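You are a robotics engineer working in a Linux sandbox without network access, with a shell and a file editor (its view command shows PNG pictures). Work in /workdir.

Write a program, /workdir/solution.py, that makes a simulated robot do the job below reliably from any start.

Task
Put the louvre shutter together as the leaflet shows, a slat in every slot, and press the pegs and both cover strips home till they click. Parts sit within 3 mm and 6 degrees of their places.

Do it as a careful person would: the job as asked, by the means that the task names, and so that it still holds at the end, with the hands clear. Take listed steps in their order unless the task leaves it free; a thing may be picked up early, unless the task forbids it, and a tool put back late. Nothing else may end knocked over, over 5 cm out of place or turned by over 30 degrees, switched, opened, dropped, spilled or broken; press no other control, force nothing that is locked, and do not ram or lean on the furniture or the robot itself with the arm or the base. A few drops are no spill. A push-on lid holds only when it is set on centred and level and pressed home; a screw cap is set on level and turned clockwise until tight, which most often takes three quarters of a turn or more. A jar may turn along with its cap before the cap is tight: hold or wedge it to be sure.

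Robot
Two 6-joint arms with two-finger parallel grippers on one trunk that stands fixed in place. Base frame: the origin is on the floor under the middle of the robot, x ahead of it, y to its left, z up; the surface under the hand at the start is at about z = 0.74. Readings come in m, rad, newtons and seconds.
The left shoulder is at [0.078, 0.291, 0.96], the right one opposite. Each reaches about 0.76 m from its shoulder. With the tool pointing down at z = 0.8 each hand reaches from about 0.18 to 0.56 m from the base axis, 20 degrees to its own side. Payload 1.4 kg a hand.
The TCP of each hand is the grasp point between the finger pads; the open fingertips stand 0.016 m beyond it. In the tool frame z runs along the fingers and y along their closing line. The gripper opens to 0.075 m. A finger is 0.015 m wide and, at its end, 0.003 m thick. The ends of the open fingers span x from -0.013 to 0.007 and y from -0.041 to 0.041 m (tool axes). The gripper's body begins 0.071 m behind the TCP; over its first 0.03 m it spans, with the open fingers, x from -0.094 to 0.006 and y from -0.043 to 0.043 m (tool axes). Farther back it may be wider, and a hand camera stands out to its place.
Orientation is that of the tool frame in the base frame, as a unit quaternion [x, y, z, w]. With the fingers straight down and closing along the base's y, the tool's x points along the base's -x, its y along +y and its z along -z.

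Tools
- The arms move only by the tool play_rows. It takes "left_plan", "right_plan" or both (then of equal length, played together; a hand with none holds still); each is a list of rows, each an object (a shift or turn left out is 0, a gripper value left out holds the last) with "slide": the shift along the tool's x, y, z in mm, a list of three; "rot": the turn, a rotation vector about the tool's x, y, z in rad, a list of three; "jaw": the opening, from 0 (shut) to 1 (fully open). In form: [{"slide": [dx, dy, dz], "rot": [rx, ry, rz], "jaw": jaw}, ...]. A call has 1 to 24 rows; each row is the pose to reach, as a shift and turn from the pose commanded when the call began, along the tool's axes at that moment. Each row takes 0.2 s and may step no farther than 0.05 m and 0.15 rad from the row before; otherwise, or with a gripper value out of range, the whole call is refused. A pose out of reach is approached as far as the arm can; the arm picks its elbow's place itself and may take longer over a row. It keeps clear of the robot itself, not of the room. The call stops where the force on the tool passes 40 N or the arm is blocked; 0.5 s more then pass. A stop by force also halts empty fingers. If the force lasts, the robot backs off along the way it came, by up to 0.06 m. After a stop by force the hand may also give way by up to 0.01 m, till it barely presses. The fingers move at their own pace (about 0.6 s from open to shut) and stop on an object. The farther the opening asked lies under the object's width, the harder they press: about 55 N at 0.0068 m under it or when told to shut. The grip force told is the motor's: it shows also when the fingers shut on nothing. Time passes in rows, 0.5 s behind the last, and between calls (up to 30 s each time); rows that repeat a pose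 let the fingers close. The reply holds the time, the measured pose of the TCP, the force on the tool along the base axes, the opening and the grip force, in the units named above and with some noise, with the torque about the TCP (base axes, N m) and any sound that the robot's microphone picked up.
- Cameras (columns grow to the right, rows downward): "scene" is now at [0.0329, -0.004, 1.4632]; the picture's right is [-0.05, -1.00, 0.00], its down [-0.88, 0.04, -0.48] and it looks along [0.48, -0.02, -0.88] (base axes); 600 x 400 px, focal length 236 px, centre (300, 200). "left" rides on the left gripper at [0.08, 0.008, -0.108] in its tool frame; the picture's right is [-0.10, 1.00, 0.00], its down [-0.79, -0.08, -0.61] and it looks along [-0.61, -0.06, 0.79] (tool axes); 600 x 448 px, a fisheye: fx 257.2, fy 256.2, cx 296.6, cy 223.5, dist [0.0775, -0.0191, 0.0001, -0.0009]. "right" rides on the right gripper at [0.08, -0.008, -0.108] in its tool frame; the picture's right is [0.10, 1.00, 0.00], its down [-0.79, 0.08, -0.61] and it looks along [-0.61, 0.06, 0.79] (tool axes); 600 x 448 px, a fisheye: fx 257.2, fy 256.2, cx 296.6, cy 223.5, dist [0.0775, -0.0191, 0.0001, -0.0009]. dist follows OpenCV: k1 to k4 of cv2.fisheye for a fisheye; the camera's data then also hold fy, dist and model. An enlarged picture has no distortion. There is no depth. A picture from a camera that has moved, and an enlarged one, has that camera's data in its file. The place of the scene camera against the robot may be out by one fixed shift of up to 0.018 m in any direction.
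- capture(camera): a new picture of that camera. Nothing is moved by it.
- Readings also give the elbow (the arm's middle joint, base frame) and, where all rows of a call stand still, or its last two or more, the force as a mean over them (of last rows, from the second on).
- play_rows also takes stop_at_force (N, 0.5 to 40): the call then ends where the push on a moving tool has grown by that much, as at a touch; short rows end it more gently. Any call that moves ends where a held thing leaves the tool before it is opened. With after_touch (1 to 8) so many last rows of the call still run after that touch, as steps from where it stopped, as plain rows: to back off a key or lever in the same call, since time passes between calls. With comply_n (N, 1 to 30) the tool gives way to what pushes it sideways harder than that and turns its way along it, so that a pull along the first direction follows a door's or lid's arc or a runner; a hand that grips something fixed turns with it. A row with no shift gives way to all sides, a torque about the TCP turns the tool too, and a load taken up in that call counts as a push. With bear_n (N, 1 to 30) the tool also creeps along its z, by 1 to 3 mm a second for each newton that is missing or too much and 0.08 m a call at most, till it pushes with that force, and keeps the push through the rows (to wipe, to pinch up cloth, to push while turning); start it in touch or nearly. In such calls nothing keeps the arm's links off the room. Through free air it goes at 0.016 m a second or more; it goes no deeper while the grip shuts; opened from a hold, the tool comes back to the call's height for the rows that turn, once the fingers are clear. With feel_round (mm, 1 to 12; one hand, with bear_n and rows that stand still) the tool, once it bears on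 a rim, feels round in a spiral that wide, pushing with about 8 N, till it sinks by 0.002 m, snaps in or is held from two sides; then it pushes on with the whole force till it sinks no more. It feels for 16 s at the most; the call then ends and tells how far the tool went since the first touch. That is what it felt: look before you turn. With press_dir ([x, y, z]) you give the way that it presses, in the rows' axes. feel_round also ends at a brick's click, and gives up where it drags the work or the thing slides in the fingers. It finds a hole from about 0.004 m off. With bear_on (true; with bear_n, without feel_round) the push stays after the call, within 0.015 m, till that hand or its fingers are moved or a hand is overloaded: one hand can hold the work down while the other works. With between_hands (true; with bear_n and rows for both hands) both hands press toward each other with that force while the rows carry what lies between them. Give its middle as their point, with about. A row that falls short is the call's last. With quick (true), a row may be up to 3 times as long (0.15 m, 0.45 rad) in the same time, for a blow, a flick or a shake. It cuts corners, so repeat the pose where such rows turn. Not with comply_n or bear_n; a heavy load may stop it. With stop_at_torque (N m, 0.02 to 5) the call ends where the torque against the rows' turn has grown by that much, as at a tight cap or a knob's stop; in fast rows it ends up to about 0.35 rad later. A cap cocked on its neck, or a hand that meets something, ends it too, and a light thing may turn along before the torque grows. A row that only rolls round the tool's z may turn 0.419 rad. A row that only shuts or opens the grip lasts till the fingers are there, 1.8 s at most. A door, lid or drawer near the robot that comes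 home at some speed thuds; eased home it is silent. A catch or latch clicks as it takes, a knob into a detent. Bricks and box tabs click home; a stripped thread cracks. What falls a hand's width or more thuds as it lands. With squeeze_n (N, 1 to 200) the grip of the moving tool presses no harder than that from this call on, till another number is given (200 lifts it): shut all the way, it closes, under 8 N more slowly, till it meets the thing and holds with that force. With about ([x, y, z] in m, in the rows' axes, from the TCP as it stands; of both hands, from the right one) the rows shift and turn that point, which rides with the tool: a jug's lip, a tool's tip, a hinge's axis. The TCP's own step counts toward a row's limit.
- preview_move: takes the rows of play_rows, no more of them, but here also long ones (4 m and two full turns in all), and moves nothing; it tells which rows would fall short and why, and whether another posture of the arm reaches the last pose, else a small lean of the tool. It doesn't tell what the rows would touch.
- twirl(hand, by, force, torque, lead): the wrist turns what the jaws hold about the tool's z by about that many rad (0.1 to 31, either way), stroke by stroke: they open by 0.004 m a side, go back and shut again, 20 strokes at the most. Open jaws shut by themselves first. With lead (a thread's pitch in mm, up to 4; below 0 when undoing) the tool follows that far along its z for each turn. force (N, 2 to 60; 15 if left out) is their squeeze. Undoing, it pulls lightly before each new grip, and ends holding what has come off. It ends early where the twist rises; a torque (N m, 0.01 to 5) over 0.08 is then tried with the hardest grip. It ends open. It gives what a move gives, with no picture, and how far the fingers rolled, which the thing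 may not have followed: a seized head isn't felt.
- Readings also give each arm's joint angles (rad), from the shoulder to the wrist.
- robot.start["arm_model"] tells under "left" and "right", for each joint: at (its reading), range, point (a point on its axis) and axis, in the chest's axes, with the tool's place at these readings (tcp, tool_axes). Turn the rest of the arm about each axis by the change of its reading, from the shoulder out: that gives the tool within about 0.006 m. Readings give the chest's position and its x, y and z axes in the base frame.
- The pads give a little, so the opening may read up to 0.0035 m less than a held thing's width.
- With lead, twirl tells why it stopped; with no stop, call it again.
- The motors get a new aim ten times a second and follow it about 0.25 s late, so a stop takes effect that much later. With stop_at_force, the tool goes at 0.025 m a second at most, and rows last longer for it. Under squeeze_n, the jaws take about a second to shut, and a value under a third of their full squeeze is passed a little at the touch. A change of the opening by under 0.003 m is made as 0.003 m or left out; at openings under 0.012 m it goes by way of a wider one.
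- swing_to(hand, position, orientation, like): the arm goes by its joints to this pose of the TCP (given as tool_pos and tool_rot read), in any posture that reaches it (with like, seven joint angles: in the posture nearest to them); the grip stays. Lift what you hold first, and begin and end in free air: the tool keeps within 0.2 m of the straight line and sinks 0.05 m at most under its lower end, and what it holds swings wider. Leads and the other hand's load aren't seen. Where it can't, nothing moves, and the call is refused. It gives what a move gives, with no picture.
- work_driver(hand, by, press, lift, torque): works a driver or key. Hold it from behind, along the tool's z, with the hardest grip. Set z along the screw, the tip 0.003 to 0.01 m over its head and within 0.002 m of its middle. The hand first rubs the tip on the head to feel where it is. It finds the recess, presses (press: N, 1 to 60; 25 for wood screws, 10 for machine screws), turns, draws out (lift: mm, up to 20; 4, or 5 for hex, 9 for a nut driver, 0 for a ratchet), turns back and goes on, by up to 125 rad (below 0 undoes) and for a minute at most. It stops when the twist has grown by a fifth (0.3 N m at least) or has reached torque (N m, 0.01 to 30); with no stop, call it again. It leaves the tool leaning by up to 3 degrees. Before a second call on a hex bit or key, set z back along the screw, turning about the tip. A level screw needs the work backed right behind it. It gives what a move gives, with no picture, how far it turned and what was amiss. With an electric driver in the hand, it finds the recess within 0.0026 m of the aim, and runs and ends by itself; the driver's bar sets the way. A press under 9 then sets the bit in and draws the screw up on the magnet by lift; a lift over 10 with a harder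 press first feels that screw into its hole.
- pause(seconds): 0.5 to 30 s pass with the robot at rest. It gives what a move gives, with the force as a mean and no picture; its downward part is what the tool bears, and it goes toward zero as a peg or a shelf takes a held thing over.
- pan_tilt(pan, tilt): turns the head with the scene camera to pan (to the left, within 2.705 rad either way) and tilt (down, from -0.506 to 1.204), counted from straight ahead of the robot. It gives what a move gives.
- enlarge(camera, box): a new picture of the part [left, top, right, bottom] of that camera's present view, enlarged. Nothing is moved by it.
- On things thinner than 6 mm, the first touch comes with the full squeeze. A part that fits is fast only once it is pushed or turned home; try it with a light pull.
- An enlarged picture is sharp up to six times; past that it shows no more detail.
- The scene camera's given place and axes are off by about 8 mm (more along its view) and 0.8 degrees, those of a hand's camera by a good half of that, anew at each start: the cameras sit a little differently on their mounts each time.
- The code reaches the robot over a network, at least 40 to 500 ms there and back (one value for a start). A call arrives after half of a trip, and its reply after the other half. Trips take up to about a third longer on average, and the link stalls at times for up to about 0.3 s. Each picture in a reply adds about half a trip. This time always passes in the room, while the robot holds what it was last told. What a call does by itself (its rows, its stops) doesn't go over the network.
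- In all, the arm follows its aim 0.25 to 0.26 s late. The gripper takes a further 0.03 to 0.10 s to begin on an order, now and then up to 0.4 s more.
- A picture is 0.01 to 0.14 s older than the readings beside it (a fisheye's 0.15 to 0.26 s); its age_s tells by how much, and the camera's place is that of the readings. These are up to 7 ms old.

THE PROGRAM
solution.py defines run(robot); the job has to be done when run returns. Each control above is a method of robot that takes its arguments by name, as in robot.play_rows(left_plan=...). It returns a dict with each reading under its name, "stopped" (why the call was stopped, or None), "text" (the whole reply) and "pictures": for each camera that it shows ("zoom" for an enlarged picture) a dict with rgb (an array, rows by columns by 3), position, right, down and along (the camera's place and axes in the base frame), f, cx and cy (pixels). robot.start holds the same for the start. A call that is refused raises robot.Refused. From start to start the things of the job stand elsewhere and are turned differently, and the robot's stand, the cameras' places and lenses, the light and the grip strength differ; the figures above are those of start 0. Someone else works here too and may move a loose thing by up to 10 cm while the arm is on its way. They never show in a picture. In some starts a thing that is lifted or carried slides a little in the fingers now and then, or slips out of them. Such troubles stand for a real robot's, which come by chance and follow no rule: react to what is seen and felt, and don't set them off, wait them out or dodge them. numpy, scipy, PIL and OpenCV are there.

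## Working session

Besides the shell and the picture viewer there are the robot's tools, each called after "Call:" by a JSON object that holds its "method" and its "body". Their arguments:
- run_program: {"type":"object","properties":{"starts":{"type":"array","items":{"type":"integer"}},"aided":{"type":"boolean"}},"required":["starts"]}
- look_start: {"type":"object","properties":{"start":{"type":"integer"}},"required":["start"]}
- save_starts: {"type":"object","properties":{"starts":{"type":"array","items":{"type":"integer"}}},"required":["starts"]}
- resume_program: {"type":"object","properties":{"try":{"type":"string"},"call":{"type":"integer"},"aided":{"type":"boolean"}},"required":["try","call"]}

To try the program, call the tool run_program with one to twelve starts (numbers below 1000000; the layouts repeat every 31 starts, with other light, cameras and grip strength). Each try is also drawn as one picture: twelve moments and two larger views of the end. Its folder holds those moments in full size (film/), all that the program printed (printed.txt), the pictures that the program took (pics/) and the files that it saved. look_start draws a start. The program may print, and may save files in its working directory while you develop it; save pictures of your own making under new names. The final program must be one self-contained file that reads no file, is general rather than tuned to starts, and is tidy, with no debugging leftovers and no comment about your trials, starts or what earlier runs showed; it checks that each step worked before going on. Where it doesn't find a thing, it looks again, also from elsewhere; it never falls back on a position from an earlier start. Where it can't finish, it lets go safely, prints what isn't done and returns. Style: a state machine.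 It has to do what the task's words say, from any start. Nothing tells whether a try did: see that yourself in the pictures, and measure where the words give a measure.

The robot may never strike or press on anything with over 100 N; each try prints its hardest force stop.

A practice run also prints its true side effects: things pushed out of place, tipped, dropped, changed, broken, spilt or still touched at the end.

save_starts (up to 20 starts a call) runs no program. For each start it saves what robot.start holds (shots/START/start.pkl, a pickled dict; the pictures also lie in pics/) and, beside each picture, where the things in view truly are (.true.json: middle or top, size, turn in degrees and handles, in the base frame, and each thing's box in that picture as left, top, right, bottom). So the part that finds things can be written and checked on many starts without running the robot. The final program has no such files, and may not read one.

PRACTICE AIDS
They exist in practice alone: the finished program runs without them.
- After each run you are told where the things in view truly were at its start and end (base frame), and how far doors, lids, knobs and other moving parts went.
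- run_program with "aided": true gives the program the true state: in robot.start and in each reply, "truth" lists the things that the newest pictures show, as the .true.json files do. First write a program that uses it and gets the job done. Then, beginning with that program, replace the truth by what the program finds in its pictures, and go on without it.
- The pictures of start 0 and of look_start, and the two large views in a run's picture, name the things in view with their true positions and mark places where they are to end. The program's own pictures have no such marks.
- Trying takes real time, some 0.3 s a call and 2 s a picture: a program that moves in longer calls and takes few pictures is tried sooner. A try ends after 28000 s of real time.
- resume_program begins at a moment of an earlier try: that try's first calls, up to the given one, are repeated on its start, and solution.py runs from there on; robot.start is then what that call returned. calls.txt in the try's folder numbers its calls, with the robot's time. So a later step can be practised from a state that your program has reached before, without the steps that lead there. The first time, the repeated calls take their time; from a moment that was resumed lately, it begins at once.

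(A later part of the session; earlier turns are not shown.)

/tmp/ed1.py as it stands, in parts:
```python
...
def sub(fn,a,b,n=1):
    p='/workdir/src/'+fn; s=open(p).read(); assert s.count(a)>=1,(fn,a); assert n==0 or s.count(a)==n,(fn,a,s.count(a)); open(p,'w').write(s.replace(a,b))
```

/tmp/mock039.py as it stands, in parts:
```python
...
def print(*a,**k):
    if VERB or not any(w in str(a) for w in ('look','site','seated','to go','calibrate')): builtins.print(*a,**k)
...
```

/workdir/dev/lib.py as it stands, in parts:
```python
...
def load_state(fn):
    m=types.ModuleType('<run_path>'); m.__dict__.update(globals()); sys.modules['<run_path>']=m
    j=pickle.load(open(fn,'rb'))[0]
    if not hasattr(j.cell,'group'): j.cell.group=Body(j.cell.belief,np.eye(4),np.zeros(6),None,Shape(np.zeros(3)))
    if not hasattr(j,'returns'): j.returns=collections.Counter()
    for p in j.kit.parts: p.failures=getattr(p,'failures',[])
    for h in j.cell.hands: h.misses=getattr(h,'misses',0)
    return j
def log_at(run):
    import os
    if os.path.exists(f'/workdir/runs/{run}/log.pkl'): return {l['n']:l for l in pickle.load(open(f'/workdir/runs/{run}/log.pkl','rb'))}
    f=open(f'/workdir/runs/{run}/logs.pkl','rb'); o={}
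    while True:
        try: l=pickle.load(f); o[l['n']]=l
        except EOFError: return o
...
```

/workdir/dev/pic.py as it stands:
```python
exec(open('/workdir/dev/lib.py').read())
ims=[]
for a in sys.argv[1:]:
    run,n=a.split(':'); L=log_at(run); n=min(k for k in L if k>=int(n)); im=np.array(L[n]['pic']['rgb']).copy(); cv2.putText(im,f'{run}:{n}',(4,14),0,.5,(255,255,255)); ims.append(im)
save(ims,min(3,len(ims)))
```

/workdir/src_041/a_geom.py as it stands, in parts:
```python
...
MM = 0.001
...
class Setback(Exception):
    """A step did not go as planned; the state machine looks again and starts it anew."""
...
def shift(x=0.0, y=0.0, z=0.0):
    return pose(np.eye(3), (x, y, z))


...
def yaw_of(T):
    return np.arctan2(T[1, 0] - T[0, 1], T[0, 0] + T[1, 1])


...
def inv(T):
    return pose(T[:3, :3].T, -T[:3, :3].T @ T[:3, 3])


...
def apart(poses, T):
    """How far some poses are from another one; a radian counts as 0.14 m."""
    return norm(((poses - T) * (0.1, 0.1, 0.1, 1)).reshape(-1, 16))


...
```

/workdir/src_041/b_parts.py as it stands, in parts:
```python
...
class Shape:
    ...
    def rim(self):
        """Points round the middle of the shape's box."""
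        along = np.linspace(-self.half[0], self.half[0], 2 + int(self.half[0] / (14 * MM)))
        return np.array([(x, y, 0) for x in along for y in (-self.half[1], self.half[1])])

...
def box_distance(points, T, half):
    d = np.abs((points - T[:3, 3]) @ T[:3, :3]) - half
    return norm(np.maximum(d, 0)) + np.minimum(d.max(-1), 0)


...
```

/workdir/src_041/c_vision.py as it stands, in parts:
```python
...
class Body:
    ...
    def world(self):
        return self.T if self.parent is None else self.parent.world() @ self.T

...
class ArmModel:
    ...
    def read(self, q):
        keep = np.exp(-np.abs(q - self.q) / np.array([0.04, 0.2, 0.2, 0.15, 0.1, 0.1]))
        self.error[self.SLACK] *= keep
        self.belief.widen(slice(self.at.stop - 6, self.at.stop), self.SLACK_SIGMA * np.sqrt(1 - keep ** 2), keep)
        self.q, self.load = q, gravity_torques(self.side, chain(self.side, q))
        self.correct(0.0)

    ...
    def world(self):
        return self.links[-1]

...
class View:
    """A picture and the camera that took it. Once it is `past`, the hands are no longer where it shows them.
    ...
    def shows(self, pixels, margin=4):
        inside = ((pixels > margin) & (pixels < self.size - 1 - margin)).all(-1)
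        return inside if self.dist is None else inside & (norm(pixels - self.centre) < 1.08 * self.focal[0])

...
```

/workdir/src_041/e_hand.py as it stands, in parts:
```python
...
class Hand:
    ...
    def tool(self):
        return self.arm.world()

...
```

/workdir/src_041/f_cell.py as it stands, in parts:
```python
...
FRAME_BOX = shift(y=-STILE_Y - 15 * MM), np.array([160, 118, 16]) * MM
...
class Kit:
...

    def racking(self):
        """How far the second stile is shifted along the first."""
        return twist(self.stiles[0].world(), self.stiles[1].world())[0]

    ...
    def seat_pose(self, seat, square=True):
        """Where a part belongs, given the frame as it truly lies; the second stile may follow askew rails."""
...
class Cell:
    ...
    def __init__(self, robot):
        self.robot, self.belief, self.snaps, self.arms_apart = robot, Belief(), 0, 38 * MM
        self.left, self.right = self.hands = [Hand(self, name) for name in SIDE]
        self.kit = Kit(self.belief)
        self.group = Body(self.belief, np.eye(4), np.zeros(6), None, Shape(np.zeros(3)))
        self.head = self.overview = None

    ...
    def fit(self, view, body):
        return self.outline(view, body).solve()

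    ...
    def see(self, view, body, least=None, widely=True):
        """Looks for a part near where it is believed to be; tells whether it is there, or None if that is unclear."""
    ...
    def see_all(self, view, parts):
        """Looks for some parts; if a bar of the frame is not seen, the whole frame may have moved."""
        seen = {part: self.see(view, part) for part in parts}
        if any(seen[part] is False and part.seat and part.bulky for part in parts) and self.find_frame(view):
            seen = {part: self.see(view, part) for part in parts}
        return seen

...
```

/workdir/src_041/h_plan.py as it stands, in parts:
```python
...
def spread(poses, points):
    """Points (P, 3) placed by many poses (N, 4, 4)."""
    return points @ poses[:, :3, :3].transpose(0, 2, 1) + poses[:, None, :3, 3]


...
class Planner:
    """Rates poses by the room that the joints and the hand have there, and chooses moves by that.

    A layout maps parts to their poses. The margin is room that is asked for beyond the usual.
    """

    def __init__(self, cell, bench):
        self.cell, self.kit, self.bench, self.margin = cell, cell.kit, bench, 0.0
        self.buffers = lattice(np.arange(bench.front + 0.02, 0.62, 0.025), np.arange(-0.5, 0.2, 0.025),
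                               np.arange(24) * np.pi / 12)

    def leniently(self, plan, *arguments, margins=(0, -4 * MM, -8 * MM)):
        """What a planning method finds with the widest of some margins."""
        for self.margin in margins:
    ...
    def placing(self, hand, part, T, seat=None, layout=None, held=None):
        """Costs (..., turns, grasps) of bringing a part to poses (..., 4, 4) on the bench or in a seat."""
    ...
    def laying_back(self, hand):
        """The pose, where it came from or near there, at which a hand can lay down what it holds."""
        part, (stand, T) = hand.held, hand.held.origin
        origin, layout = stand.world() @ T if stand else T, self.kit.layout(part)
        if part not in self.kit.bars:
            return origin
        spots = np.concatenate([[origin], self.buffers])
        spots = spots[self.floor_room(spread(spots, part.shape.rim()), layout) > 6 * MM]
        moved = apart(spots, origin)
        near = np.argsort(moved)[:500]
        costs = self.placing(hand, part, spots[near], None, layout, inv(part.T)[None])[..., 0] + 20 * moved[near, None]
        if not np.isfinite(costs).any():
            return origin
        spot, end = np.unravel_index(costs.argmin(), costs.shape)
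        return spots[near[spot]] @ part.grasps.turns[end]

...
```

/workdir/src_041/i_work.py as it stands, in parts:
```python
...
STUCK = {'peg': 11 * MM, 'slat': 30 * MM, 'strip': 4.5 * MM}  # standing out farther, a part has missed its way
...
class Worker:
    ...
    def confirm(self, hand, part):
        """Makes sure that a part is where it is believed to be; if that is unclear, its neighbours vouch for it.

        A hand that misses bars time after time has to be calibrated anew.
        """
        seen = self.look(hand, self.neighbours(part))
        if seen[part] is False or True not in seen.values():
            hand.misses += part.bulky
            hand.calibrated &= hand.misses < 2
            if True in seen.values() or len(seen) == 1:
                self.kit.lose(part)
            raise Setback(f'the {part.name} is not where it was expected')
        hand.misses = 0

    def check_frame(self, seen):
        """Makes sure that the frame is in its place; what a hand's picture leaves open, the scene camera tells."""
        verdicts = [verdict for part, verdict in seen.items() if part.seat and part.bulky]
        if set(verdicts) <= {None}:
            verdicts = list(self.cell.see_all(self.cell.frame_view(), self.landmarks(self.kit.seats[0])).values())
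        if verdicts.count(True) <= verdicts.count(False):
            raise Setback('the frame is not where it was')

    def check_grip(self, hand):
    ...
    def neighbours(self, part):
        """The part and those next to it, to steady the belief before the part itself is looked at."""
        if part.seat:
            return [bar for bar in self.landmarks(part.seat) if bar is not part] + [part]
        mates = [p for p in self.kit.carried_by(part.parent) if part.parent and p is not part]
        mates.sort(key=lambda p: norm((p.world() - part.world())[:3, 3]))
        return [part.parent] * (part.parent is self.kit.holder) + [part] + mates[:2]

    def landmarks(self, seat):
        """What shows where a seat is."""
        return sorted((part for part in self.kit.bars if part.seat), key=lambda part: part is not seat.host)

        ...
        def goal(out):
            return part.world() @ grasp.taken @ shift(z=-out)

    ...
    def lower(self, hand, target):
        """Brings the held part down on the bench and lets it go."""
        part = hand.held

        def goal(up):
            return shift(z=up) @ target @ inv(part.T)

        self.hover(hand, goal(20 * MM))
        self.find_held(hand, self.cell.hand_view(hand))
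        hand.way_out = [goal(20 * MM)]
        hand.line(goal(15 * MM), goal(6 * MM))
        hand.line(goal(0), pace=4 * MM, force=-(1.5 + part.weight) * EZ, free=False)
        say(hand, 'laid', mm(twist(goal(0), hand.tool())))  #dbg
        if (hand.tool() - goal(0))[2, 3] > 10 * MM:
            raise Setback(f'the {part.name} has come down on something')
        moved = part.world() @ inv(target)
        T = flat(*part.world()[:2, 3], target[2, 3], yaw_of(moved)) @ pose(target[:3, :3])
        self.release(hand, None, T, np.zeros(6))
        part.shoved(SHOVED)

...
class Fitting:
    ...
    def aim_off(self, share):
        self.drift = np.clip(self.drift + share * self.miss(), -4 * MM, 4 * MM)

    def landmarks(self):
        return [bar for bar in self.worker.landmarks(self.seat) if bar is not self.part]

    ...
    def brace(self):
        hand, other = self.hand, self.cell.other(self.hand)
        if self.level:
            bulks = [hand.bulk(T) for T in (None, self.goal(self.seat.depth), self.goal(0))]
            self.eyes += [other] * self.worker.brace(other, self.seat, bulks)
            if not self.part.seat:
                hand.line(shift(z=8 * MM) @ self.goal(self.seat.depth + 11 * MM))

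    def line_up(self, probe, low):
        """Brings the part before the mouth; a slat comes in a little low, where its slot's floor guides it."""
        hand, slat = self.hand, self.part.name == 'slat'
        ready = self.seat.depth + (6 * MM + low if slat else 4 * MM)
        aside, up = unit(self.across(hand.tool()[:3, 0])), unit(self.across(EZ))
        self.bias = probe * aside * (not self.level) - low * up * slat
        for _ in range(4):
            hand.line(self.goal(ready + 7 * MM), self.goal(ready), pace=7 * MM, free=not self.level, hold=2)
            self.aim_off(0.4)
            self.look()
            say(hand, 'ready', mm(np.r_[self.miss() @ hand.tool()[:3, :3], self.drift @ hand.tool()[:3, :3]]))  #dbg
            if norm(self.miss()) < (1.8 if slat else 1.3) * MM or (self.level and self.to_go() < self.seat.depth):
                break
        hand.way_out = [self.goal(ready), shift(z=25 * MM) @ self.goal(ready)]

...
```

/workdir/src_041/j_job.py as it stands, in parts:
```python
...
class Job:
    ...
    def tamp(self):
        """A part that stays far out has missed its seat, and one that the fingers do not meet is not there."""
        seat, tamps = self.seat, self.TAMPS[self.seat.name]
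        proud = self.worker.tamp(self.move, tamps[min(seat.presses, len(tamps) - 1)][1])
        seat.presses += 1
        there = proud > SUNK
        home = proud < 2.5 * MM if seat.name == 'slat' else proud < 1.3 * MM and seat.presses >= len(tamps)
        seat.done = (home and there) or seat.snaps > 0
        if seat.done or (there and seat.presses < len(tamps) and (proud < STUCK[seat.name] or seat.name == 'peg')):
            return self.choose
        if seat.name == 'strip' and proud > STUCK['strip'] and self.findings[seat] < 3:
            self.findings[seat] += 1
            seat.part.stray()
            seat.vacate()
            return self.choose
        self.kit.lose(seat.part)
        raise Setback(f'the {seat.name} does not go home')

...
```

View /tmp/a.png

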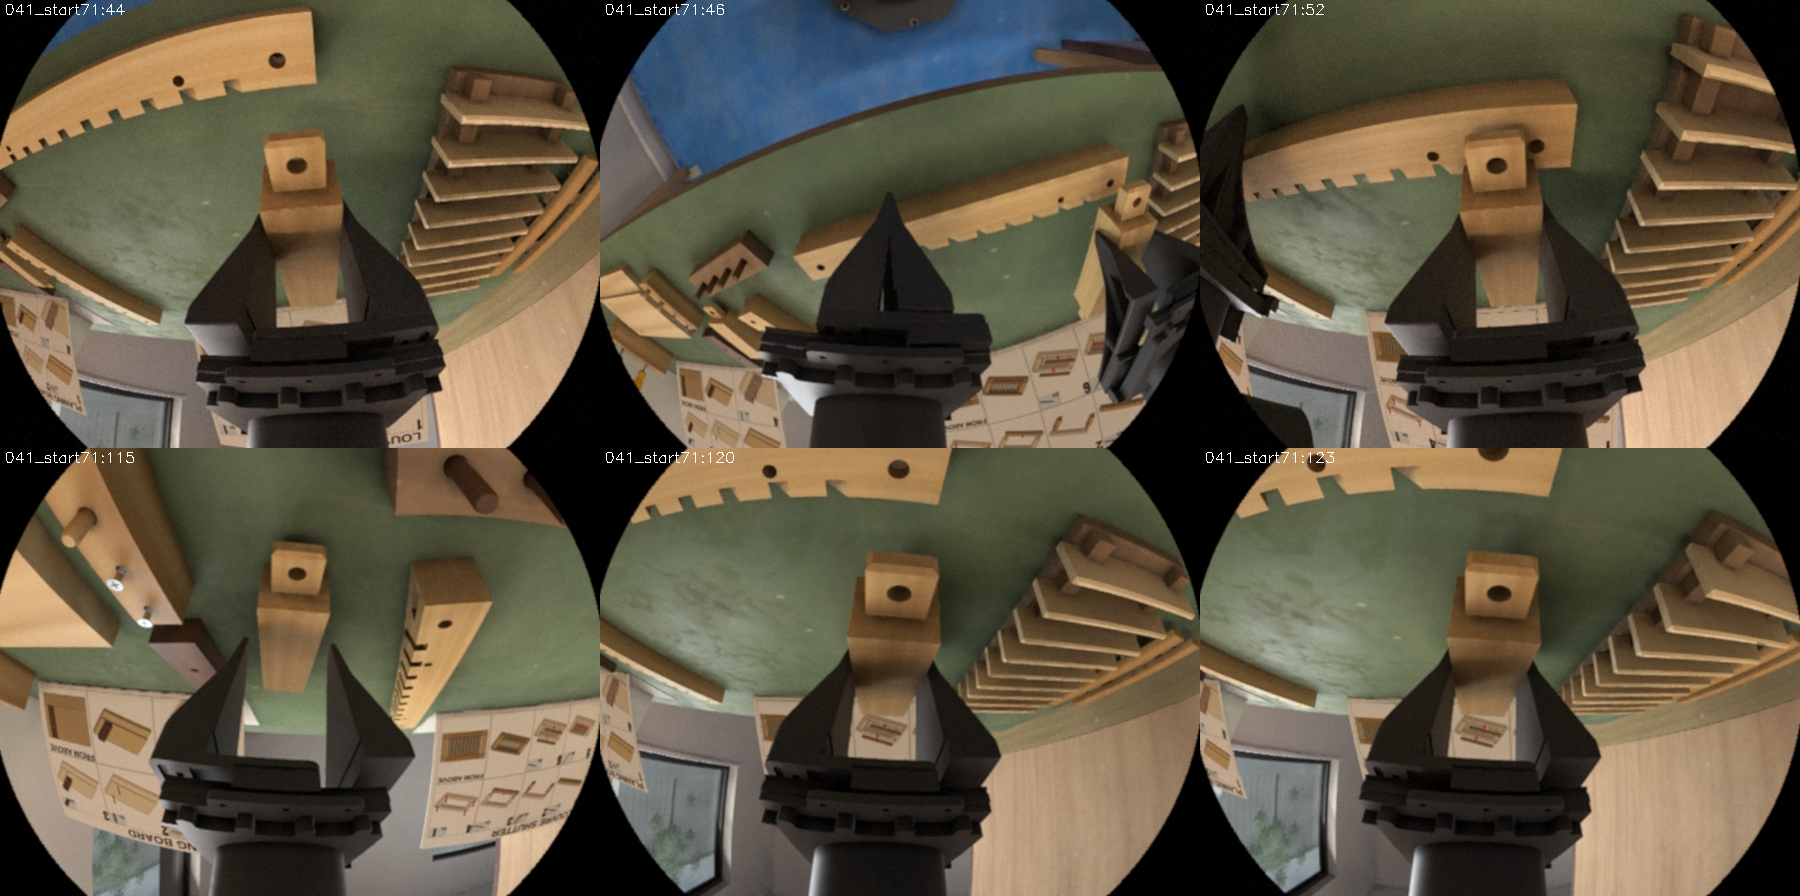

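```bash
cd /workdir; awk '/^221 r/,/=== 293/' runs/041_start71/out.txt | grep -v -E 'slide|ready' | cut -c1-220 | tail -22; wc -l dev/mock.py; cat dev/mock.py | cut -c1-200; cat dev/lib.py | cut -c1-200 | head -40
```

```text
=== 256 t=611.5 wall=1820 seat 1 left rail insert 1.7 roll 0.0 taken [-40.   0.   8.] lean [0.25 0.  ]
258 l look rail:0.88/190/0.9
260 l look rail:0.92/184/0.5
261 l at grasp [-0.4  1.3  2.1 -5.5  1.6 -0.5] F [-1.2  0.5  0.5] w 48.4
265 l look held rail:0.81/155/1.0 stile:0.93/250/1.2
brace 0.9 [-25.2   4.5  32. ]
267 r look stile:0.89/434/2.8
270 r braced [ 1.3 -0.5 -1.   0.6  3.1  3. ] F [-0.4  0.2 23.1] w 0.0
273 l look rail:0.90/137/0.0 stile:0.95/196/0.2
274 r look rail:0.77/130/0.8 stile:0.90/419/0.9
276 l look rail:0.91/136/0.1 stile:0.95/196/0.2
277 r look rail:0.79/128/0.3 stile:0.91/421/0.2
279 l look rail:0.93/104/0.0 stile:0.94/227/0.3
280 r look rail:0.71/96/0.2 stile:0.91/416/0.3
284 l look rail:0.94/72/0.0 stile:0.94/245/0.6
285 r look rail:0.61/75/0.2 stile:0.91/408/0.4
285 l square 0.0 0.9 F [0.1 1.1 1.7] w 35.4
292 l look stile:0.94/288/1.0 rail:0.94/101/0.6
293 r look stile:0.89/421/1.1 rail:0.64/113/0.2
   seated rail 0.0 [-0.3 -0.2 -0.1  0.2  2.3 -0.1]
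   inspect rail -0.3 0.1 0 0 0
=== 293 t=664.5 wall=2002 seat 2 right rail insert 2.4 roll 0.0 taken [-40.   0.   8.] lean [0.25 0.  ]
84 dev/mock.py
exec(open('/workdir/dev/lib.py').read())
VERB='-v' in sys.argv
def say(h,*tag):
    if VERB: print(NCALL[0],h.name[0],*tag)
def mm(v): return np.round(np.asarray(v)*1e3,1)
import builtins
def print(*a,**k):
    if VERB or not any(w in str(a) for w in ('look','site','seated','to go','calibrate')): builtins.print(*a,**k)
class Fake:
    class Refused(Exception): pass
    def __init__(s,c): s.c=c; s.T={h.name:forward(h.side,h.aim) for h in c.hands}; s.w={h.name:h.width for h in c.hands}; s.t=0; s.near=1
    def reply(s):
        r=dict(text='',stopped=None,time=s.t)
        for h in s.c.hands:
            q=inverse(h.side,s.T[h.name]); r[h.name+'_joint angles']=np.insert(q,2,0); r[h.name+'_tool_pos']=s.T[h.name][:3,3]; r[h.name+'_grip_width']=s.w[h.name]; r[h.name+'_force']=np.zeros(3)
        return r
    def play_rows(s,**a):
        NCALL[0]+=1
        for h in s.c.hands:
            rows=a.get(h.name+'_plan')
            if rows:
                assert len(rows)<=24; o=s.T[h.name]; s.t+=.2*len(rows)+.8
                for r in rows:
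                    T=o@from_twist(np.r_[np.array(r['slide'])*MM,r['rot']]); d=twist(s.T[h.name],T); assert norm(d[:3])<.05 and norm(d[3:])<.15,d
                    s.T[h.name]=T; q=inverse(h.side,T)
                    if leeway(q)<0: print('LIMIT',h.name,q)
                    if 'jaw' in r:
                        s.w[h.name]=r['jaw']*OPENING
                        if r['jaw']==0 and GRASPING: s.w[h.name]=2*J.move.part.shape.half[np.abs(J.move.grasp.held[:3,1]).argmax()]
        return s.reply()
    def pause(s,**a): return s.reply()
    def pan_tilt(s,**a): return s.reply()
Cell.hand_view=lambda s,h,p=None:types.SimpleNamespace(camera=h.camera)
Cell.see=lambda s,v,b,least=0,widely=True:True
Cell.frame_view=lambda s:None
Cell.scene_view=lambda s,p=None:types.SimpleNamespace(camera=None)
Cell.fit=lambda s,v,b:types.SimpleNamespace(score=1.0,count=100)
GRASPING=[]
_grasp=Worker.grasp
def grasp(s,m):
    _grip=Hand.grip
    def grip(h,o):
        GRASPING.append(1); r=_grip(h,o); GRASPING.clear(); return r
    Hand.grip=grip
    try: _grasp(s,m)
    finally: Hand.grip=_grip
Worker.grasp=grasp
_tamp=Worker.tamp
def tamp(s,move,*a):
    r=_tamp(s,move,*a); move.seat.snaps+=move.seat.name!='slat'; return 0.0
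Worker.tamp=tamp
Hand.FRICTION=np.zeros(6)
Hand.FLEX=Hand.BACKLASH=np.zeros(6)
_drive=Hand.drive
def drive(s,goals,force=0*EZ,**how):
    give=s.give(force); give*=s.MOST_YIELD/max(np.abs(give).max(),s.MOST_YIELD); q=goals[-1]+give
    if leeway(q)<0: print('PUSH LIMIT',s.name,force.round(1),q)
    return _drive(s,goals,-s.weight()*EZ,**how)
Hand.drive=drive
for s in [int(a) for a in sys.argv[1:] if a.isdigit()]:
    c0=pickle.load(open(f'/tmp/surv{s}.pkl','rb')); st=pickle.load(open(f'/workdir/shots/{s}/start.pkl','rb'))
    J=Job(types.SimpleNamespace(start=st)); c=J.cell
    for a,b in zip(J.kit.parts,c0.kit.parts): a.T,a.found=b.T,b.found
    for h in c.hands: h.aim=h.motors=h.rest.copy(); h.arm.read(h.rest.copy()); h.calibrated=True
    c.robot=Fake(c); J.planner=Planner(c,c0.bench); J.worker=Worker(c,J.planner); print('== start',s)
    state=J.prepare; STRAYED=set()
    try:
        while state:
            if state==J.review and '-r' in sys.argv and not J.findings['askew']: J.kit.stiles[1].T=J.kit.stiles[1].T@shift(0.003)
            if state==J.square: J.kit.stiles[1].T=J.kit.stiles[1].T@shift(-0.003*0.9)
            if state==J.choose and '-d' in sys.argv:
                n=sum(x.done for x in J.kit.seats)
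                if n in (1,3,6) and -n not in STRAYED and not J.kit.seats[n].part: STRAYED.add(-n); J.kit.stiles[0].T=shift(0.02,0.012)@J.kit.stiles[0].T@turn(z=0.05); print('SHOVED')
            if state==J.choose and '-s' in sys.argv:
                n=sum(x.done for x in J.kit.seats)
                if n in (5,7,10,16,17) and n not in STRAYED and not J.kit.seats[n].part:
                    STRAYED.add(n); seat=J.kit.seats[n]; p=[p for p in J.kit.suiting(seat) if not p.seat][-1]
                    T=J.kit.stiles[0].world()@shift(0.02,0,0.016+min(p.shape.half))@turn(z=n*1.1 if p.name=='peg' else .2)@LYING.get(p.name,np.eye(4))
                    J.kit.lose(p); J.lookouts=[T[:3,3]]; J.scene=types.SimpleNamespace(bench=lambda:c0.bench)
                    def Survey(cell,hand,w): p.place(None,T,np.zeros(6)); cell.kit.recover(p,seat); print('RECOVERED',p.name)
                    state=J.chart
            state=state()
            if state==J.begin and J.move: m=J.move; print(f'seat {J.kit.seats.index(J.seat or J.kit.seats[0])} t={c.robot.t:.0f} n={NCALL[0]}',m.skill,m.hand.name,m.part.name,bool(m.seat),round(m.cost
    except Setback as e: print('SETBACK',e)
import glob,pickle,sys,time,json
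for _f in sorted(glob.glob('/workdir/src/*.py')): exec(compile(open(_f).read(),_f,'exec'))
SEEN=[]; NCALL=[0]
np.set_printoptions(precision=4,suppress=True,linewidth=170)
def save(ims,cols=1,fn='/tmp/a.png'):
    w=max(i.shape[1] for i in ims); rows=[]
    for k in range(0,len(ims),cols):
        h=max(i.shape[0] for i in ims[k:k+cols]); r=np.zeros((h,w*cols,3),np.uint8)
        for j,i in enumerate(ims[k:k+cols]): r[:i.shape[0],j*w:j*w+i.shape[1]]=np.clip(i,0,255) if i.ndim==3 else np.clip(i,0,255)[...,None]
        rows.append(r)
    cv2.imwrite(fn,np.vstack(rows)[...,::-1])
def log_of(s): return pickle.load(open(f'/workdir/runs/{"011" if s<10 else "012"}_start{s}/log.pkl','rb'))
def draw_fit(im,f,sc=1,col=(0,255,0)):
    if len(f.edges)<1: return im
    px,n,J=f.project(f.offset); w,s=f.measure(px,n,3)
    for u,a,b in zip(px,w,s): cv2.circle(im,tuple(np.round((u+.5)*sc-.5).astype(int).tolist()),1 if sc>1 else 0,col if b>0 and abs(a)<1 else (255,0,0),-1)
    return im
def rectify(v,T,ax,lim,res,at=0):
    a=np.arange(lim[0],lim[1],res); b=np.arange(lim[2],lim[3],res)[::-1]
    X=np.full((len(b),len(a),3),float(at)); X[...,ax[0]]=a[None]; X[...,ax[1]]=b[:,None]
    u=v.project(apply(T,X)); im=cv2.remap(v.rgb,u[...,0].astype(np.float32),u[...,1].astype(np.float32),cv2.INTER_CUBIC)
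    return np.clip(im,0,255).astype(np.uint8),a,b
def grid(im,a,b,step=.005):
    im=im.copy()
    for x in np.arange(np.ceil(a.min()/step),a.max()/step):
        i=int(np.argmin(abs(a-x*step))); im[::4,i]=(0,255,255) if x%2==0 else (0,120,255)
        if x%2==0: cv2.putText(im,f'{x*step*1000:.0f}',(i+1,10),0,.35,(255,255,255))
    for y in np.arange(np.ceil(b.min()/step),b.max()/step):
        i=int(np.argmin(abs(b-y*step))); im[i,::4]=(0,255,255) if y%2==0 else (0,120,255)
        if y%2==0: cv2.putText(im,f'{y*step*1000:.0f}',(1,i-1),0,.35,(255,255,255))
    return im
import types
def load_state(fn):
    m=types.ModuleType('<run_path>'); m.__dict__.update(globals()); sys.modules['<run_path>']=m
    j=pickle.load(open(fn,'rb'))[0]
    if not hasattr(j.cell,'group'): j.cell.group=Body(j.cell.belief,np.eye(4),np.zeros(6),None,Shape(np.zeros(3)))
    if not hasattr(j,'returns'): j.returns=collections.Counter()
    for p in j.kit.parts: p.failures=getattr(p,'failures',[])
    for h in j.cell.hands: h.misses=getattr(h,'misses',0)
    return j
```

```bash
cd /workdir; cat > /tmp/t.py <<'E'
exec(open('/workdir/dev/lib.py').read())
for n in (96,111,256):
    J=load_state(f'runs/041_start71/state_{n}.pkl')
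    print(n,[(b.name,b.world()[:3,3].round(3),round(np.degrees(yaw_of(b.world()))),b.found,b.astray) for b in J.kit.bars], J.kit.seat_pose(J.kit.seats[1])[:3,3])
E
python3 /tmp/t.py; awk '/^221 r/,/=== 256/' runs/041_start71/out.txt | grep -v -E 'slide|ready' | cut -c1-260 | tail -12; python3 dev/pic.py 041_start71:93 041_start71:98 041_start71:111
```

```text
96 [('stile', array([ 0.417, -0.061,  0.756]), 94, np.True_, False), ('stile', array([ 0.603, -0.319,  0.756]), -162, np.True_, False), ('rail', array([ 0.532, -0.449,  0.756]), 177, np.True_, False), ('rail', array([0.567, 0.375, 0.756]), 176, np.True_, False)] [0.4867 0.0801 0.7559]
111 [('stile', array([ 0.328, -0.093,  0.756]), 91, np.True_, False), ('stile', array([ 0.603, -0.319,  0.756]), -162, np.True_, False), ('rail', array([ 0.532, -0.449,  0.756]), 177, np.True_, False), ('rail', array([0.567, 0.375, 0.756]), 176, np.True_, False)] [0.4048 0.0452 0.756 ]
256 [('stile', array([ 0.329, -0.094,  0.756]), 91, np.True_, False), ('stile', array([ 0.603, -0.319,  0.756]), -162, np.True_, False), ('rail', array([ 0.534, -0.449,  0.755]), -3, np.True_, False), ('rail', array([0.503, 0.061, 0.756]), -2, np.True_, False)] [0.4058 0.044  0.7562]
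229 r look rail:0.62/153/0.0 stile:0.00/0/0.0
231 r look rail:0.63/153/0.0 stile:0.99/11/0.2
236 r look rail:0.58/153/0.0 stile:0.00/0/0.0
Setback: the rail does not enter its seat
route [-0.021 -0.003 -0.004 -0.004 -0.012] 5 -0.003
241 r look held rail:0.86/153/0.0
243 r laid [-1.5 -1.1 -0.6  1.8 -2.4 -0.4] F [ 2.4 -0.5  4.6] w 35.4
247 r look rail:0.94/175/1.8
LIES rail [(105, 0.91, 0, [534.0, -449.0, 756.0], -0.06)]
LIES rail [(91, 0.85, 0, [504.0, 61.0, 756.0], -0.03)]
248 SURVEY 32 s; missing [] wider0.95>0.95 stile:0.95/451/1.4 stile:0.85/463/1.1 rail:0.89/256/0.4 wider0.07>0.33 rail:0.07/135/2.6 peg holder:0.95/188/0.4 row:0.68/176,0.85/176,0.76/176,0.79/173 slat:0.68/176/0.4 slat:0.84/176/0.1 slat:0.87/176/0.3 slat:0.85/
=== 256 t=611.5 wall=1820 seat 1 left rail insert 1.7 roll 0.0 taken [-40.   0.   8.] lean [0.25 0.  ]
```

View /tmp/a.png

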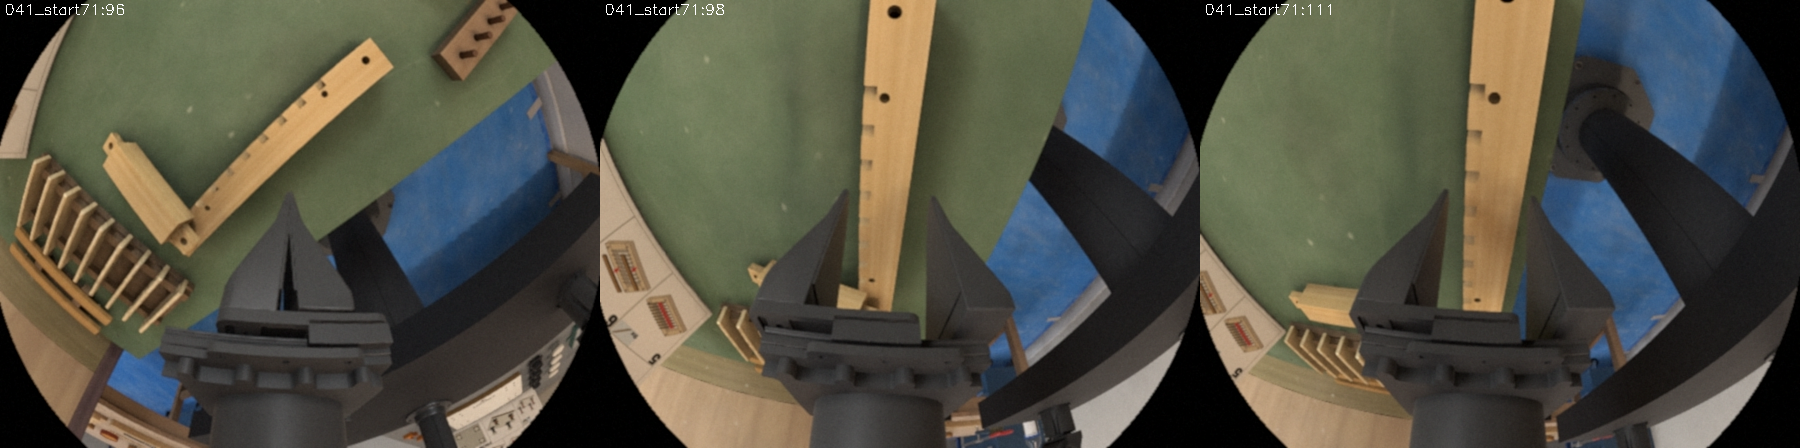

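```bash
cd /workdir; awk '/=== 628/,/=== 742/' runs/041_start67/out.txt | cut -c1-200; grep -n -A4 'def apart' src/a_geom.py; python3 dev/pic.py 041_start67:652 041_start67:664 041_start67:667 041_start67:688 041_start67:709 041_start67:711
```

```text
=== 628 t=1028.1 wall=3436 seat 17 left strip insert 1.3 roll 0 taken [-61.5   0.   14.3] lean [0.2 0. ]
630 l look strip:0.97/208/1.2 strip:0.79/121/1.8
632 l look strip:0.96/208/0.7
633 l at grasp [ 2.1 -0.9  0.8  3.2  9.9  3.8] F [-1.1 -0.1  0.4] w 37.9
636 l look strip:0.91/173/2.4
route [-0.011 -0.002 -0.002 -0.003 -0.053] 5 -0.002
638 l look held strip:0.94/173/1.9 stile:0.95/172/0.7 stile:0.88/252/0.5 rail:0.96/46/0.4 rail:0.97/75/0.2
640 l look strip:0.53/39/0.5 stile:0.91/130/1.7 stile:0.88/247/0.3 rail:0.89/9/0.0 rail:0.98/92/0.2
640 l ready [ 3.8  0.  -0.7  1.  -0.4 -0.2] F [-0.4  1.2 -0.2] w 25.1
642 l look strip:0.72/41/0.1 stile:0.95/109/0.4 stile:0.88/260/0.1 rail:0.84/12/0.1 rail:0.96/35/0.0
642 l ready [-0.5  1.2  0.1  0.7  0.1 -0.1] F [ 0.1  0.1 -0.3] w 25.1
643 l slide 0.0 1 7.8 [-0.8  0.7  0.7 -0.6  0.  -3. ] F [ 1.3 -0.4  3.9] w 25.1
644 l slide 1.3 1 7.6 [-0.9  0.5  0.4 -0.4  0.   0.1] F [ 0.3 -0.6  6.8] w 25.1
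645 l slide 2.6 5 8.0 [-0.9 -0.3  0.3  0.4 -0.   1.9] F [ 0.7 -0.2  1.3] w 25.1
646 l slide 3.8 5 8.8 [-1.2 -0.7  0.7  0.4 -0.   1.9] F [ 1.2 -1.5  2.7] w 25.1
647 l slide 4.0 5 6.1 [-0.3 -1.7  0.4  1.4 -0.   6.6] F [0.4 0.2 0.8] w 25.1
648 l slide 4.0 1 2.5 [ 0.9 -0.7  0.5  0.8 -0.   3.5] F [-0.2  1.5  4.4] w 24.9
652 l look stile:0.97/150/0.6 stile:0.90/252/0.2 rail:0.83/8/0.1 rail:0.98/86/0.1 strip:0.72/49/9.7
   seated strip 2.5 [-0.7  0.1 -7.  -0.2 -1.6 -7.2]
   inspect strip -6.9 7.2 0 0 0
=== 652 t=1066.3 wall=3630 seat 17 right strip tamp 0.4 roll 0 taken [-0.4 -0.4 21. ] lean [0. 0.]
656 r look stile:0.79/141/0.3 stile:0.84/116/0.6 rail:0.94/22/0.0 rail:0.99/79/0.1 strip:0.00/0/0.0
659 r tamped 16 6.7 [-1.2  0.4 -6.7 -5.8  4.6  4. ] F [-1.3  0.8 17.7] w 0.0
662 r look stile:0.69/67/1.3 stile:0.83/103/0.3 rail:0.86/23/0.1 rail:0.99/79/0.1 strip:0.53/67/1.6
   to go 6.7
665 REVIEW stile:0.98/265/1.1 rail:0.97/109/0.1 rail:0.98/113/0.4 stile:0.94/272/0.2 peg:0.99/46/0.1 peg:0.98/48/0.3 peg:0.99/46/0.1 peg:0.99/46/0.1 slat:0.90/97/0.1 slat:0.92/97/0.1 slat:0.94/97/0.0 
=== 665 t=1094.7 wall=3742 seat 17 right strip insert 1.0 roll 0 taken [59.5 -0.  13.5] lean [0. 0.]
667 r look wider0.20>0.63 wider0.20>0.25 strip:0.20/34/0.1
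Setback: the strip is not where it was expected
FALLEN strip False [(0.69, 'stile', [357.0, -3.0, 778.0], [-0.0, -0.0, 1.0]), (0.06, 'strip rack', [470.0, 447.0, 761.0], [0.0, -0.0, 1.0])]
668 SURVEY 19 s; missing [] wider0.87>0.87 stile:0.77/338/0.1 stile:0.95/272/0.1 rail:0.95/114/0.1 rail:0.95/113/0.2 peg holder:0.83/188/1.2 row: row:0.92/208,0.92/208 strip:0.92/208/0.9 strip:0.92/24
   inspect strip 3.4 0.0 0 0 0
=== 674 t=1107.3 wall=3796 seat 17 right strip tamp 0.4 roll 0 taken [ 0.4  0.4 21. ] lean [0. 0.]
677 r look stile:0.91/140/0.3 stile:0.86/120/0.4 rail:0.97/22/0.0 rail:0.98/79/0.0 strip:0.00/0/0.0
680 r tamped 16 6.5 [ 0.1 -1.  -6.5  3.7  4.2 -0.3] F [ 0.2 -0.9 19. ] w 0.0
683 r look stile:0.73/62/1.2 stile:0.85/117/0.2 rail:0.85/24/0.0 rail:0.98/79/0.0 strip:0.67/71/2.0
   to go 8.5
686 REVIEW stile:0.97/263/1.0 rail:0.97/107/0.1 rail:0.98/110/0.1 stile:0.95/272/0.2 peg:1.00/48/0.1 peg:0.98/48/0.3 peg:0.99/46/0.1 peg:0.99/46/0.1 slat:0.91/96/0.1 slat:0.93/96/0.1 slat:0.94/96/0.1 
=== 686 t=1135.3 wall=3875 seat 17 right strip insert 0.9 roll 0 taken [-59.5   0.   13.5] lean [0. 0.]
688 r look wider0.26>0.51 strip:0.26/27/0.2
Setback: the strip is not where it was expected
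FALLEN strip False [(0.66, 'stile', [357.0, -3.0, 778.0], [-0.0, -0.0, 1.0]), (0.06, 'strip rack', [470.0, 447.0, 761.0], [0.0, -0.0, 1.0])]
689 SURVEY 17 s; missing [] wider0.87>0.87 stile:0.77/338/0.1 stile:0.94/272/0.1 rail:0.96/113/0.1 rail:0.94/113/0.2 peg holder:0.85/188/0.1 row: row:0.92/208,0.92/208 strip:0.92/208/0.3 strip:0.88/24
   inspect strip 3.3 0.0 0 0 0
=== 695 t=1148.0 wall=3921 seat 17 right strip tamp 0.4 roll 0 taken [ 0.4  0.4 21. ] lean [0. 0.]
698 r look stile:0.88/139/0.2 stile:0.87/121/0.3 rail:0.96/23/0.0 rail:0.98/79/0.1 strip:0.00/0/0.0
701 r tamped 16 6.6 [-0.1 -1.2 -6.6  6.5  2.7 -0.6] F [-0.9  0.9 18.8] w 0.0
704 r look stile:0.72/60/1.6 stile:0.88/117/0.1 rail:0.89/25/0.0 rail:0.98/79/0.0 strip:0.67/72/1.8
   to go 8.4
707 REVIEW stile:0.97/263/1.5 rail:0.97/107/0.1 rail:0.99/108/0.0 stile:0.95/272/0.2 peg:0.99/48/0.1 peg:0.98/48/0.2 peg:0.99/46/0.1 peg:0.99/46/0.0 slat:0.91/96/0.1 slat:0.93/96/0.1 slat:0.94/95/0.1 
=== 707 t=1176.3 wall=3988 seat 17 left strip insert 1.0 roll 0 taken [61.5 -0.  14.3] lean [-0.2  0. ]
709 l look wider0.66>0.55 strip:0.66/53/4.0
711 l look wider0.58>0.70 strip:0.70/50/4.5
712 l at grasp [ 1.6 -1.7  0.4  3.3  8.9  1.2] F [0.7 1.4 1.8] w 37.9
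715 l look strip:0.77/122/2.1
717 l look held strip:0.94/177/1.3 stile:0.69/169/3.0 stile:0.88/251/1.1 rail:0.94/44/0.4 rail:0.97/78/0.2
719 l look strip:0.58/37/0.4 stile:0.90/138/1.3 stile:0.91/241/0.4 rail:0.00/0/0.0 rail:0.98/89/0.2
719 l ready [ 2.6 -1.1 -0.5  0.6 -0.7 -0.1] F [-1.2  0.2  0.1] w 25.1
721 l look strip:0.69/37/0.1 stile:0.93/123/0.5 stile:0.91/251/0.3 rail:0.86/9/0.1 rail:0.98/49/0.1
721 l ready [-0.5  1.9  0.1  0.3  0.1 -0.1] F [-0.2  0.7 -1.3] w 25.1
723 l look strip:0.68/39/0.1 stile:0.92/118/0.8 stile:0.92/253/0.2 rail:0.78/11/0.1 rail:0.97/41/0.1
723 l ready [-1.4  0.   0.3 -0.5  0.2  0.1] F [-1.   0.5 -0.3] w 25.1
725 l look strip:0.70/39/0.1 stile:0.96/125/0.2 stile:0.89/251/0.4 rail:0.88/11/0.0 rail:0.98/46/0.0
725 l ready [-0.5 -0.1  0.1 -0.9  0.2  0.2] F [-0.2 -0.6  1.6] w 25.1
726 l slide 0.0 1 6.2 [-0.7  0.1  0.2  0.4  0.   1.6] F [-0.1  0.3  1.9] w 25.1
727 l slide 1.0 1 2.6 [-0.7  0.   0.3  0.   0.   0. ] F [ 1.2 -0.2  0.7] w 25.1
731 l look stile:0.98/148/0.8 stile:0.91/248/0.1 rail:0.96/9/0.1 rail:0.98/95/0.1 strip:0.62/45/7.7
   seated strip 2.6 [ 0.6 -0.2 -5.   0.1  1.4 -2.7]
   inspect strip -4.8 2.7 0 0 0
=== 731 t=1209.9 wall=4077 seat 17 right strip tamp 0.4 roll 0 taken [ 0.4  0.4 21. ] lean [0. 0.]
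735 r look stile:0.97/139/0.6 stile:0.88/116/0.5 rail:0.95/21/0.0 rail:0.99/79/0.0 strip:0.00/0/0.0
738 r tamped 16 2.2 [-1.3  0.3 -2.2 -1.5 -1.  -1.3] F [-0.6  0.3 19.7] w 0.0
[739] SOUND snap
739 r tamped 21 1.1 [-1.   1.1 -1.1 -3.9 -4.2  0.6] F [-0.9 -0.4 24.1] w 0.0
742 r look stile:0.95/132/0.7 stile:0.82/107/0.4 rail:0.81/23/0.0 rail:0.99/79/0.0 strip:0.00/0/0.0
   to go -0.0
=== 742 t=1232.5 wall=4130 seat 18 left strip insert 1.7 roll 0 taken [-63.    0.   14.8] lean [0.34 0.  ]
83:def apart(poses, T):
84-    """How far some poses are from another one; a radian counts as 0.14 m."""
85-    return norm(((poses - T) * (0.1, 0.1, 0.1, 1)).reshape(-1, 16))
86-
87-
```

View /tmp/a.png

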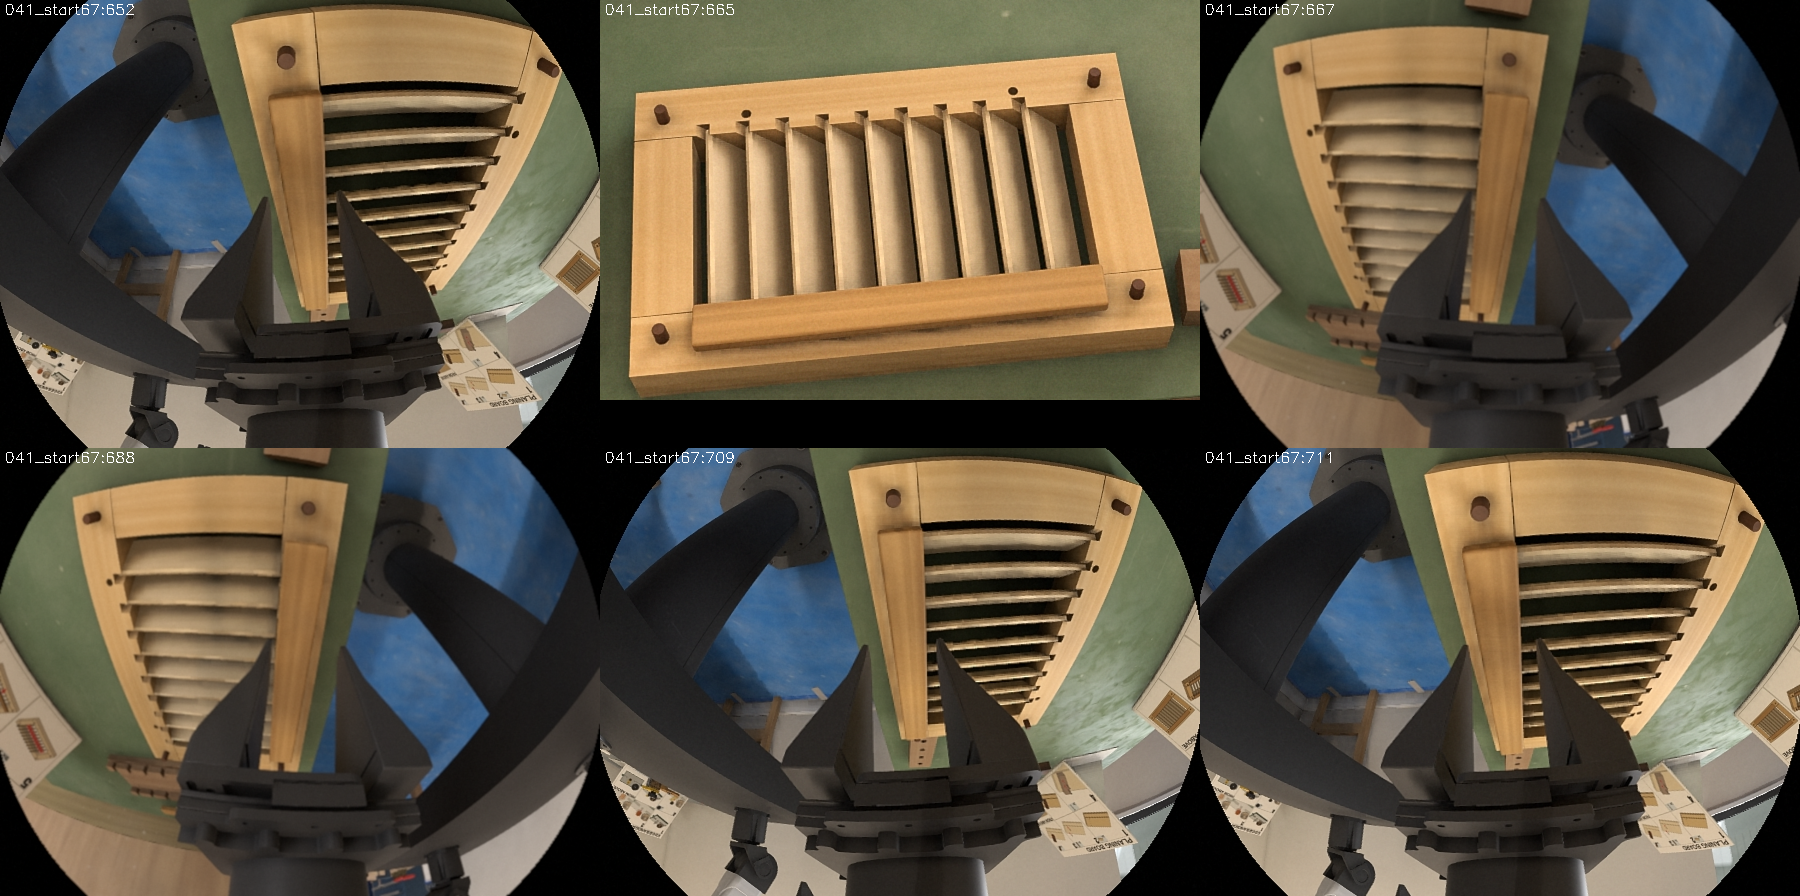

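```bash
cd /workdir; cat > /tmp/e.py <<'E'
exec(open('/tmp/ed1.py').read())
# places to keep away from
sub('h_plan.py','''    A layout maps parts to their poses. The margin is room that is asked for beyond the usual.
''','''    A layout maps parts to their poses. The margin is room that is asked for beyond the usual.
    In or near the `shunned` boxes lies something that the layout does not have right.
''',1)
sub('h_plan.py',"self.cell, self.kit, self.bench, self.margin = cell, cell.kit, bench, 0.0","self.cell, self.kit, self.bench, self.margin, self.shunned = cell, cell.kit, bench, 0.0, []",1)
sub('h_plan.py','''        moved = apart(spots, origin)
        near = np.argsort(moved)[:500]
        costs = self.placing(hand, part, spots[near], None, layout, inv(part.T)[None])[..., 0] + 20 * moved[near, None]
''','''        gaps = [box_distance(spread(spots, part.shape.rim()), *box).min(-1) for box in self.shunned]
        dear = 20 * apart(spots, origin) + sum(np.maximum(5 - 50 * gap, 0) for gap in gaps)
        near = np.argsort(dear)[:1500]
        costs = self.placing(hand, part, spots[near], None, layout, inv(part.T)[None])[..., 0] + dear[near, None]
''',1)
# a frame that has jumped
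sub('f_cell.py',"self.head = self.overview = None","self.head, self.overview, self.jump = None, None, 0.0",1)
sub('f_cell.py','''        """Looks for some parts; if a bar of the frame is not seen, the whole frame may have moved."""
        seen = {part: self.see(view, part) for part in parts}
''','''        """Looks for some parts; if a bar of the frame is not seen, the whole frame may have moved, by `jump`."""
        expected = self.kit.stiles[0].world()
        seen = {part: self.see(view, part) for part in parts}
''',1)
sub('f_cell.py','''            seen = {part: self.see(view, part) for part in parts}
        return seen
''','''            seen = {part: self.see(view, part) for part in parts}
        self.jump = apart(self.kit.stiles[0].world(), expected)[0]
        return seen
''',1)
sub('i_work.py','''        if verdicts.count(True) <= verdicts.count(False):
            raise Setback('the frame is not where it was')
''','''        if verdicts.count(True) <= verdicts.count(False) or self.cell.jump > 22 * MM:
            self.planner.shunned.append((self.kit.stiles[0].world(), self.kit.stiles[0].shape.half))
            raise Setback('the frame is not where it was')

    def check_landing(self, hand, goal, most):
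        """Makes sure that the held part has come down as far as the tool's goal would have it."""
        part = hand.held
        if (hand.tool() - goal)[2, 3] > most:
            self.planner.shunned.append((goal @ part.T, part.shape.half))
            hand.way_out = [shift(z=20 * MM) @ hand.tool()]
            raise Setback(f'the {part.name} has come down on something')
''',1)
sub('i_work.py','''        if (hand.tool() - goal(0))[2, 3] > 10 * MM:
            raise Setback(f'the {part.name} has come down on something')
''','''        self.check_landing(hand, goal(0), 10 * MM)
''',1)
sub('i_work.py','''            self.aim_off(0.4)
''','''            if self.level:
                self.worker.check_landing(hand, self.goal(ready), 15 * MM)
            self.aim_off(0.4)
''',1)
# a strip that rests on the frame
sub('i_work.py',"        if seen[part] is False or True not in seen.values():","        if (seen[part] is False and not self.kit.blends_in(part)) or True not in seen.values():",1)
sub('i_work.py','''        if part.seat:
            return [bar for bar in self.landmarks(part.seat) if bar is not part] + [part]
''','''        if part.seat or self.kit.blends_in(part):
            return [bar for bar in self.landmarks(part.seat or self.kit.seats[0]) if bar is not part] + [part]
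''',1)
sub('f_cell.py','''    def racking(self):
''','''    def blends_in(self, part):
        """Whether a part is a strip that rests on the frame, against which its outline hardly shows."""
        gap = box_distance(part.world()[:3, 3], self.stiles[0].world() @ FRAME_BOX[0], FRAME_BOX[1])
        return part in self.strips and part.astray and self.seats[0].done and gap < 20 * MM

    def racking(self):
''',1)
sub('j_job.py',"proud > STUCK['strip'] and self.findings[seat] < 3","proud > STUCK['strip'] and self.findings[seat] < 5",1)
E
python3 /tmp/e.py
cat > /tmp/t.py <<'E'
exec(open('/workdir/dev/lib.py').read())
J=load_state('runs/041_start71/state_96.pkl'); L=log_at('041_start71') if 'log_at' in globals() else None
c=J.cell; e=L[96]; h=c.right
print(e.keys())
v=View(e['pic'],h.camera)
for r in J.kit.rails: f=c.fit(v,r); print(r.world()[:3,3],f.score,f.count)
for r in J.kit.stiles: f=c.fit(v,r); print(r.world()[:3,3],f.score,f.count)
E
python3 /tmp/t.py; grep -h -o -E 'SURVEY.{0,200}' runs/039*/out.txt runs/041*/out.txt | grep -o -E '(rail|stile):[0-9.]+/[0-9]+' | awk -F'[:/]' '$2>0.5{print $1,$3}' | sort -k2 -n | head -8
```

```text
dict_keys(['n', 'tag', 'cam', 'box', 'pic', 'r'])
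[ 0.5323 -0.4493  0.756 ] 0.0 0
[0.5669 0.3747 0.756 ] 0.7949411772771987 75
[ 0.4174 -0.0615  0.7561] 0.7964751334043755 326
[ 0.6029 -0.3187  0.756 ] 0.0 0
rail 76
rail 78
rail 78
rail 79
rail 79
rail 79
rail 79
rail 79
```

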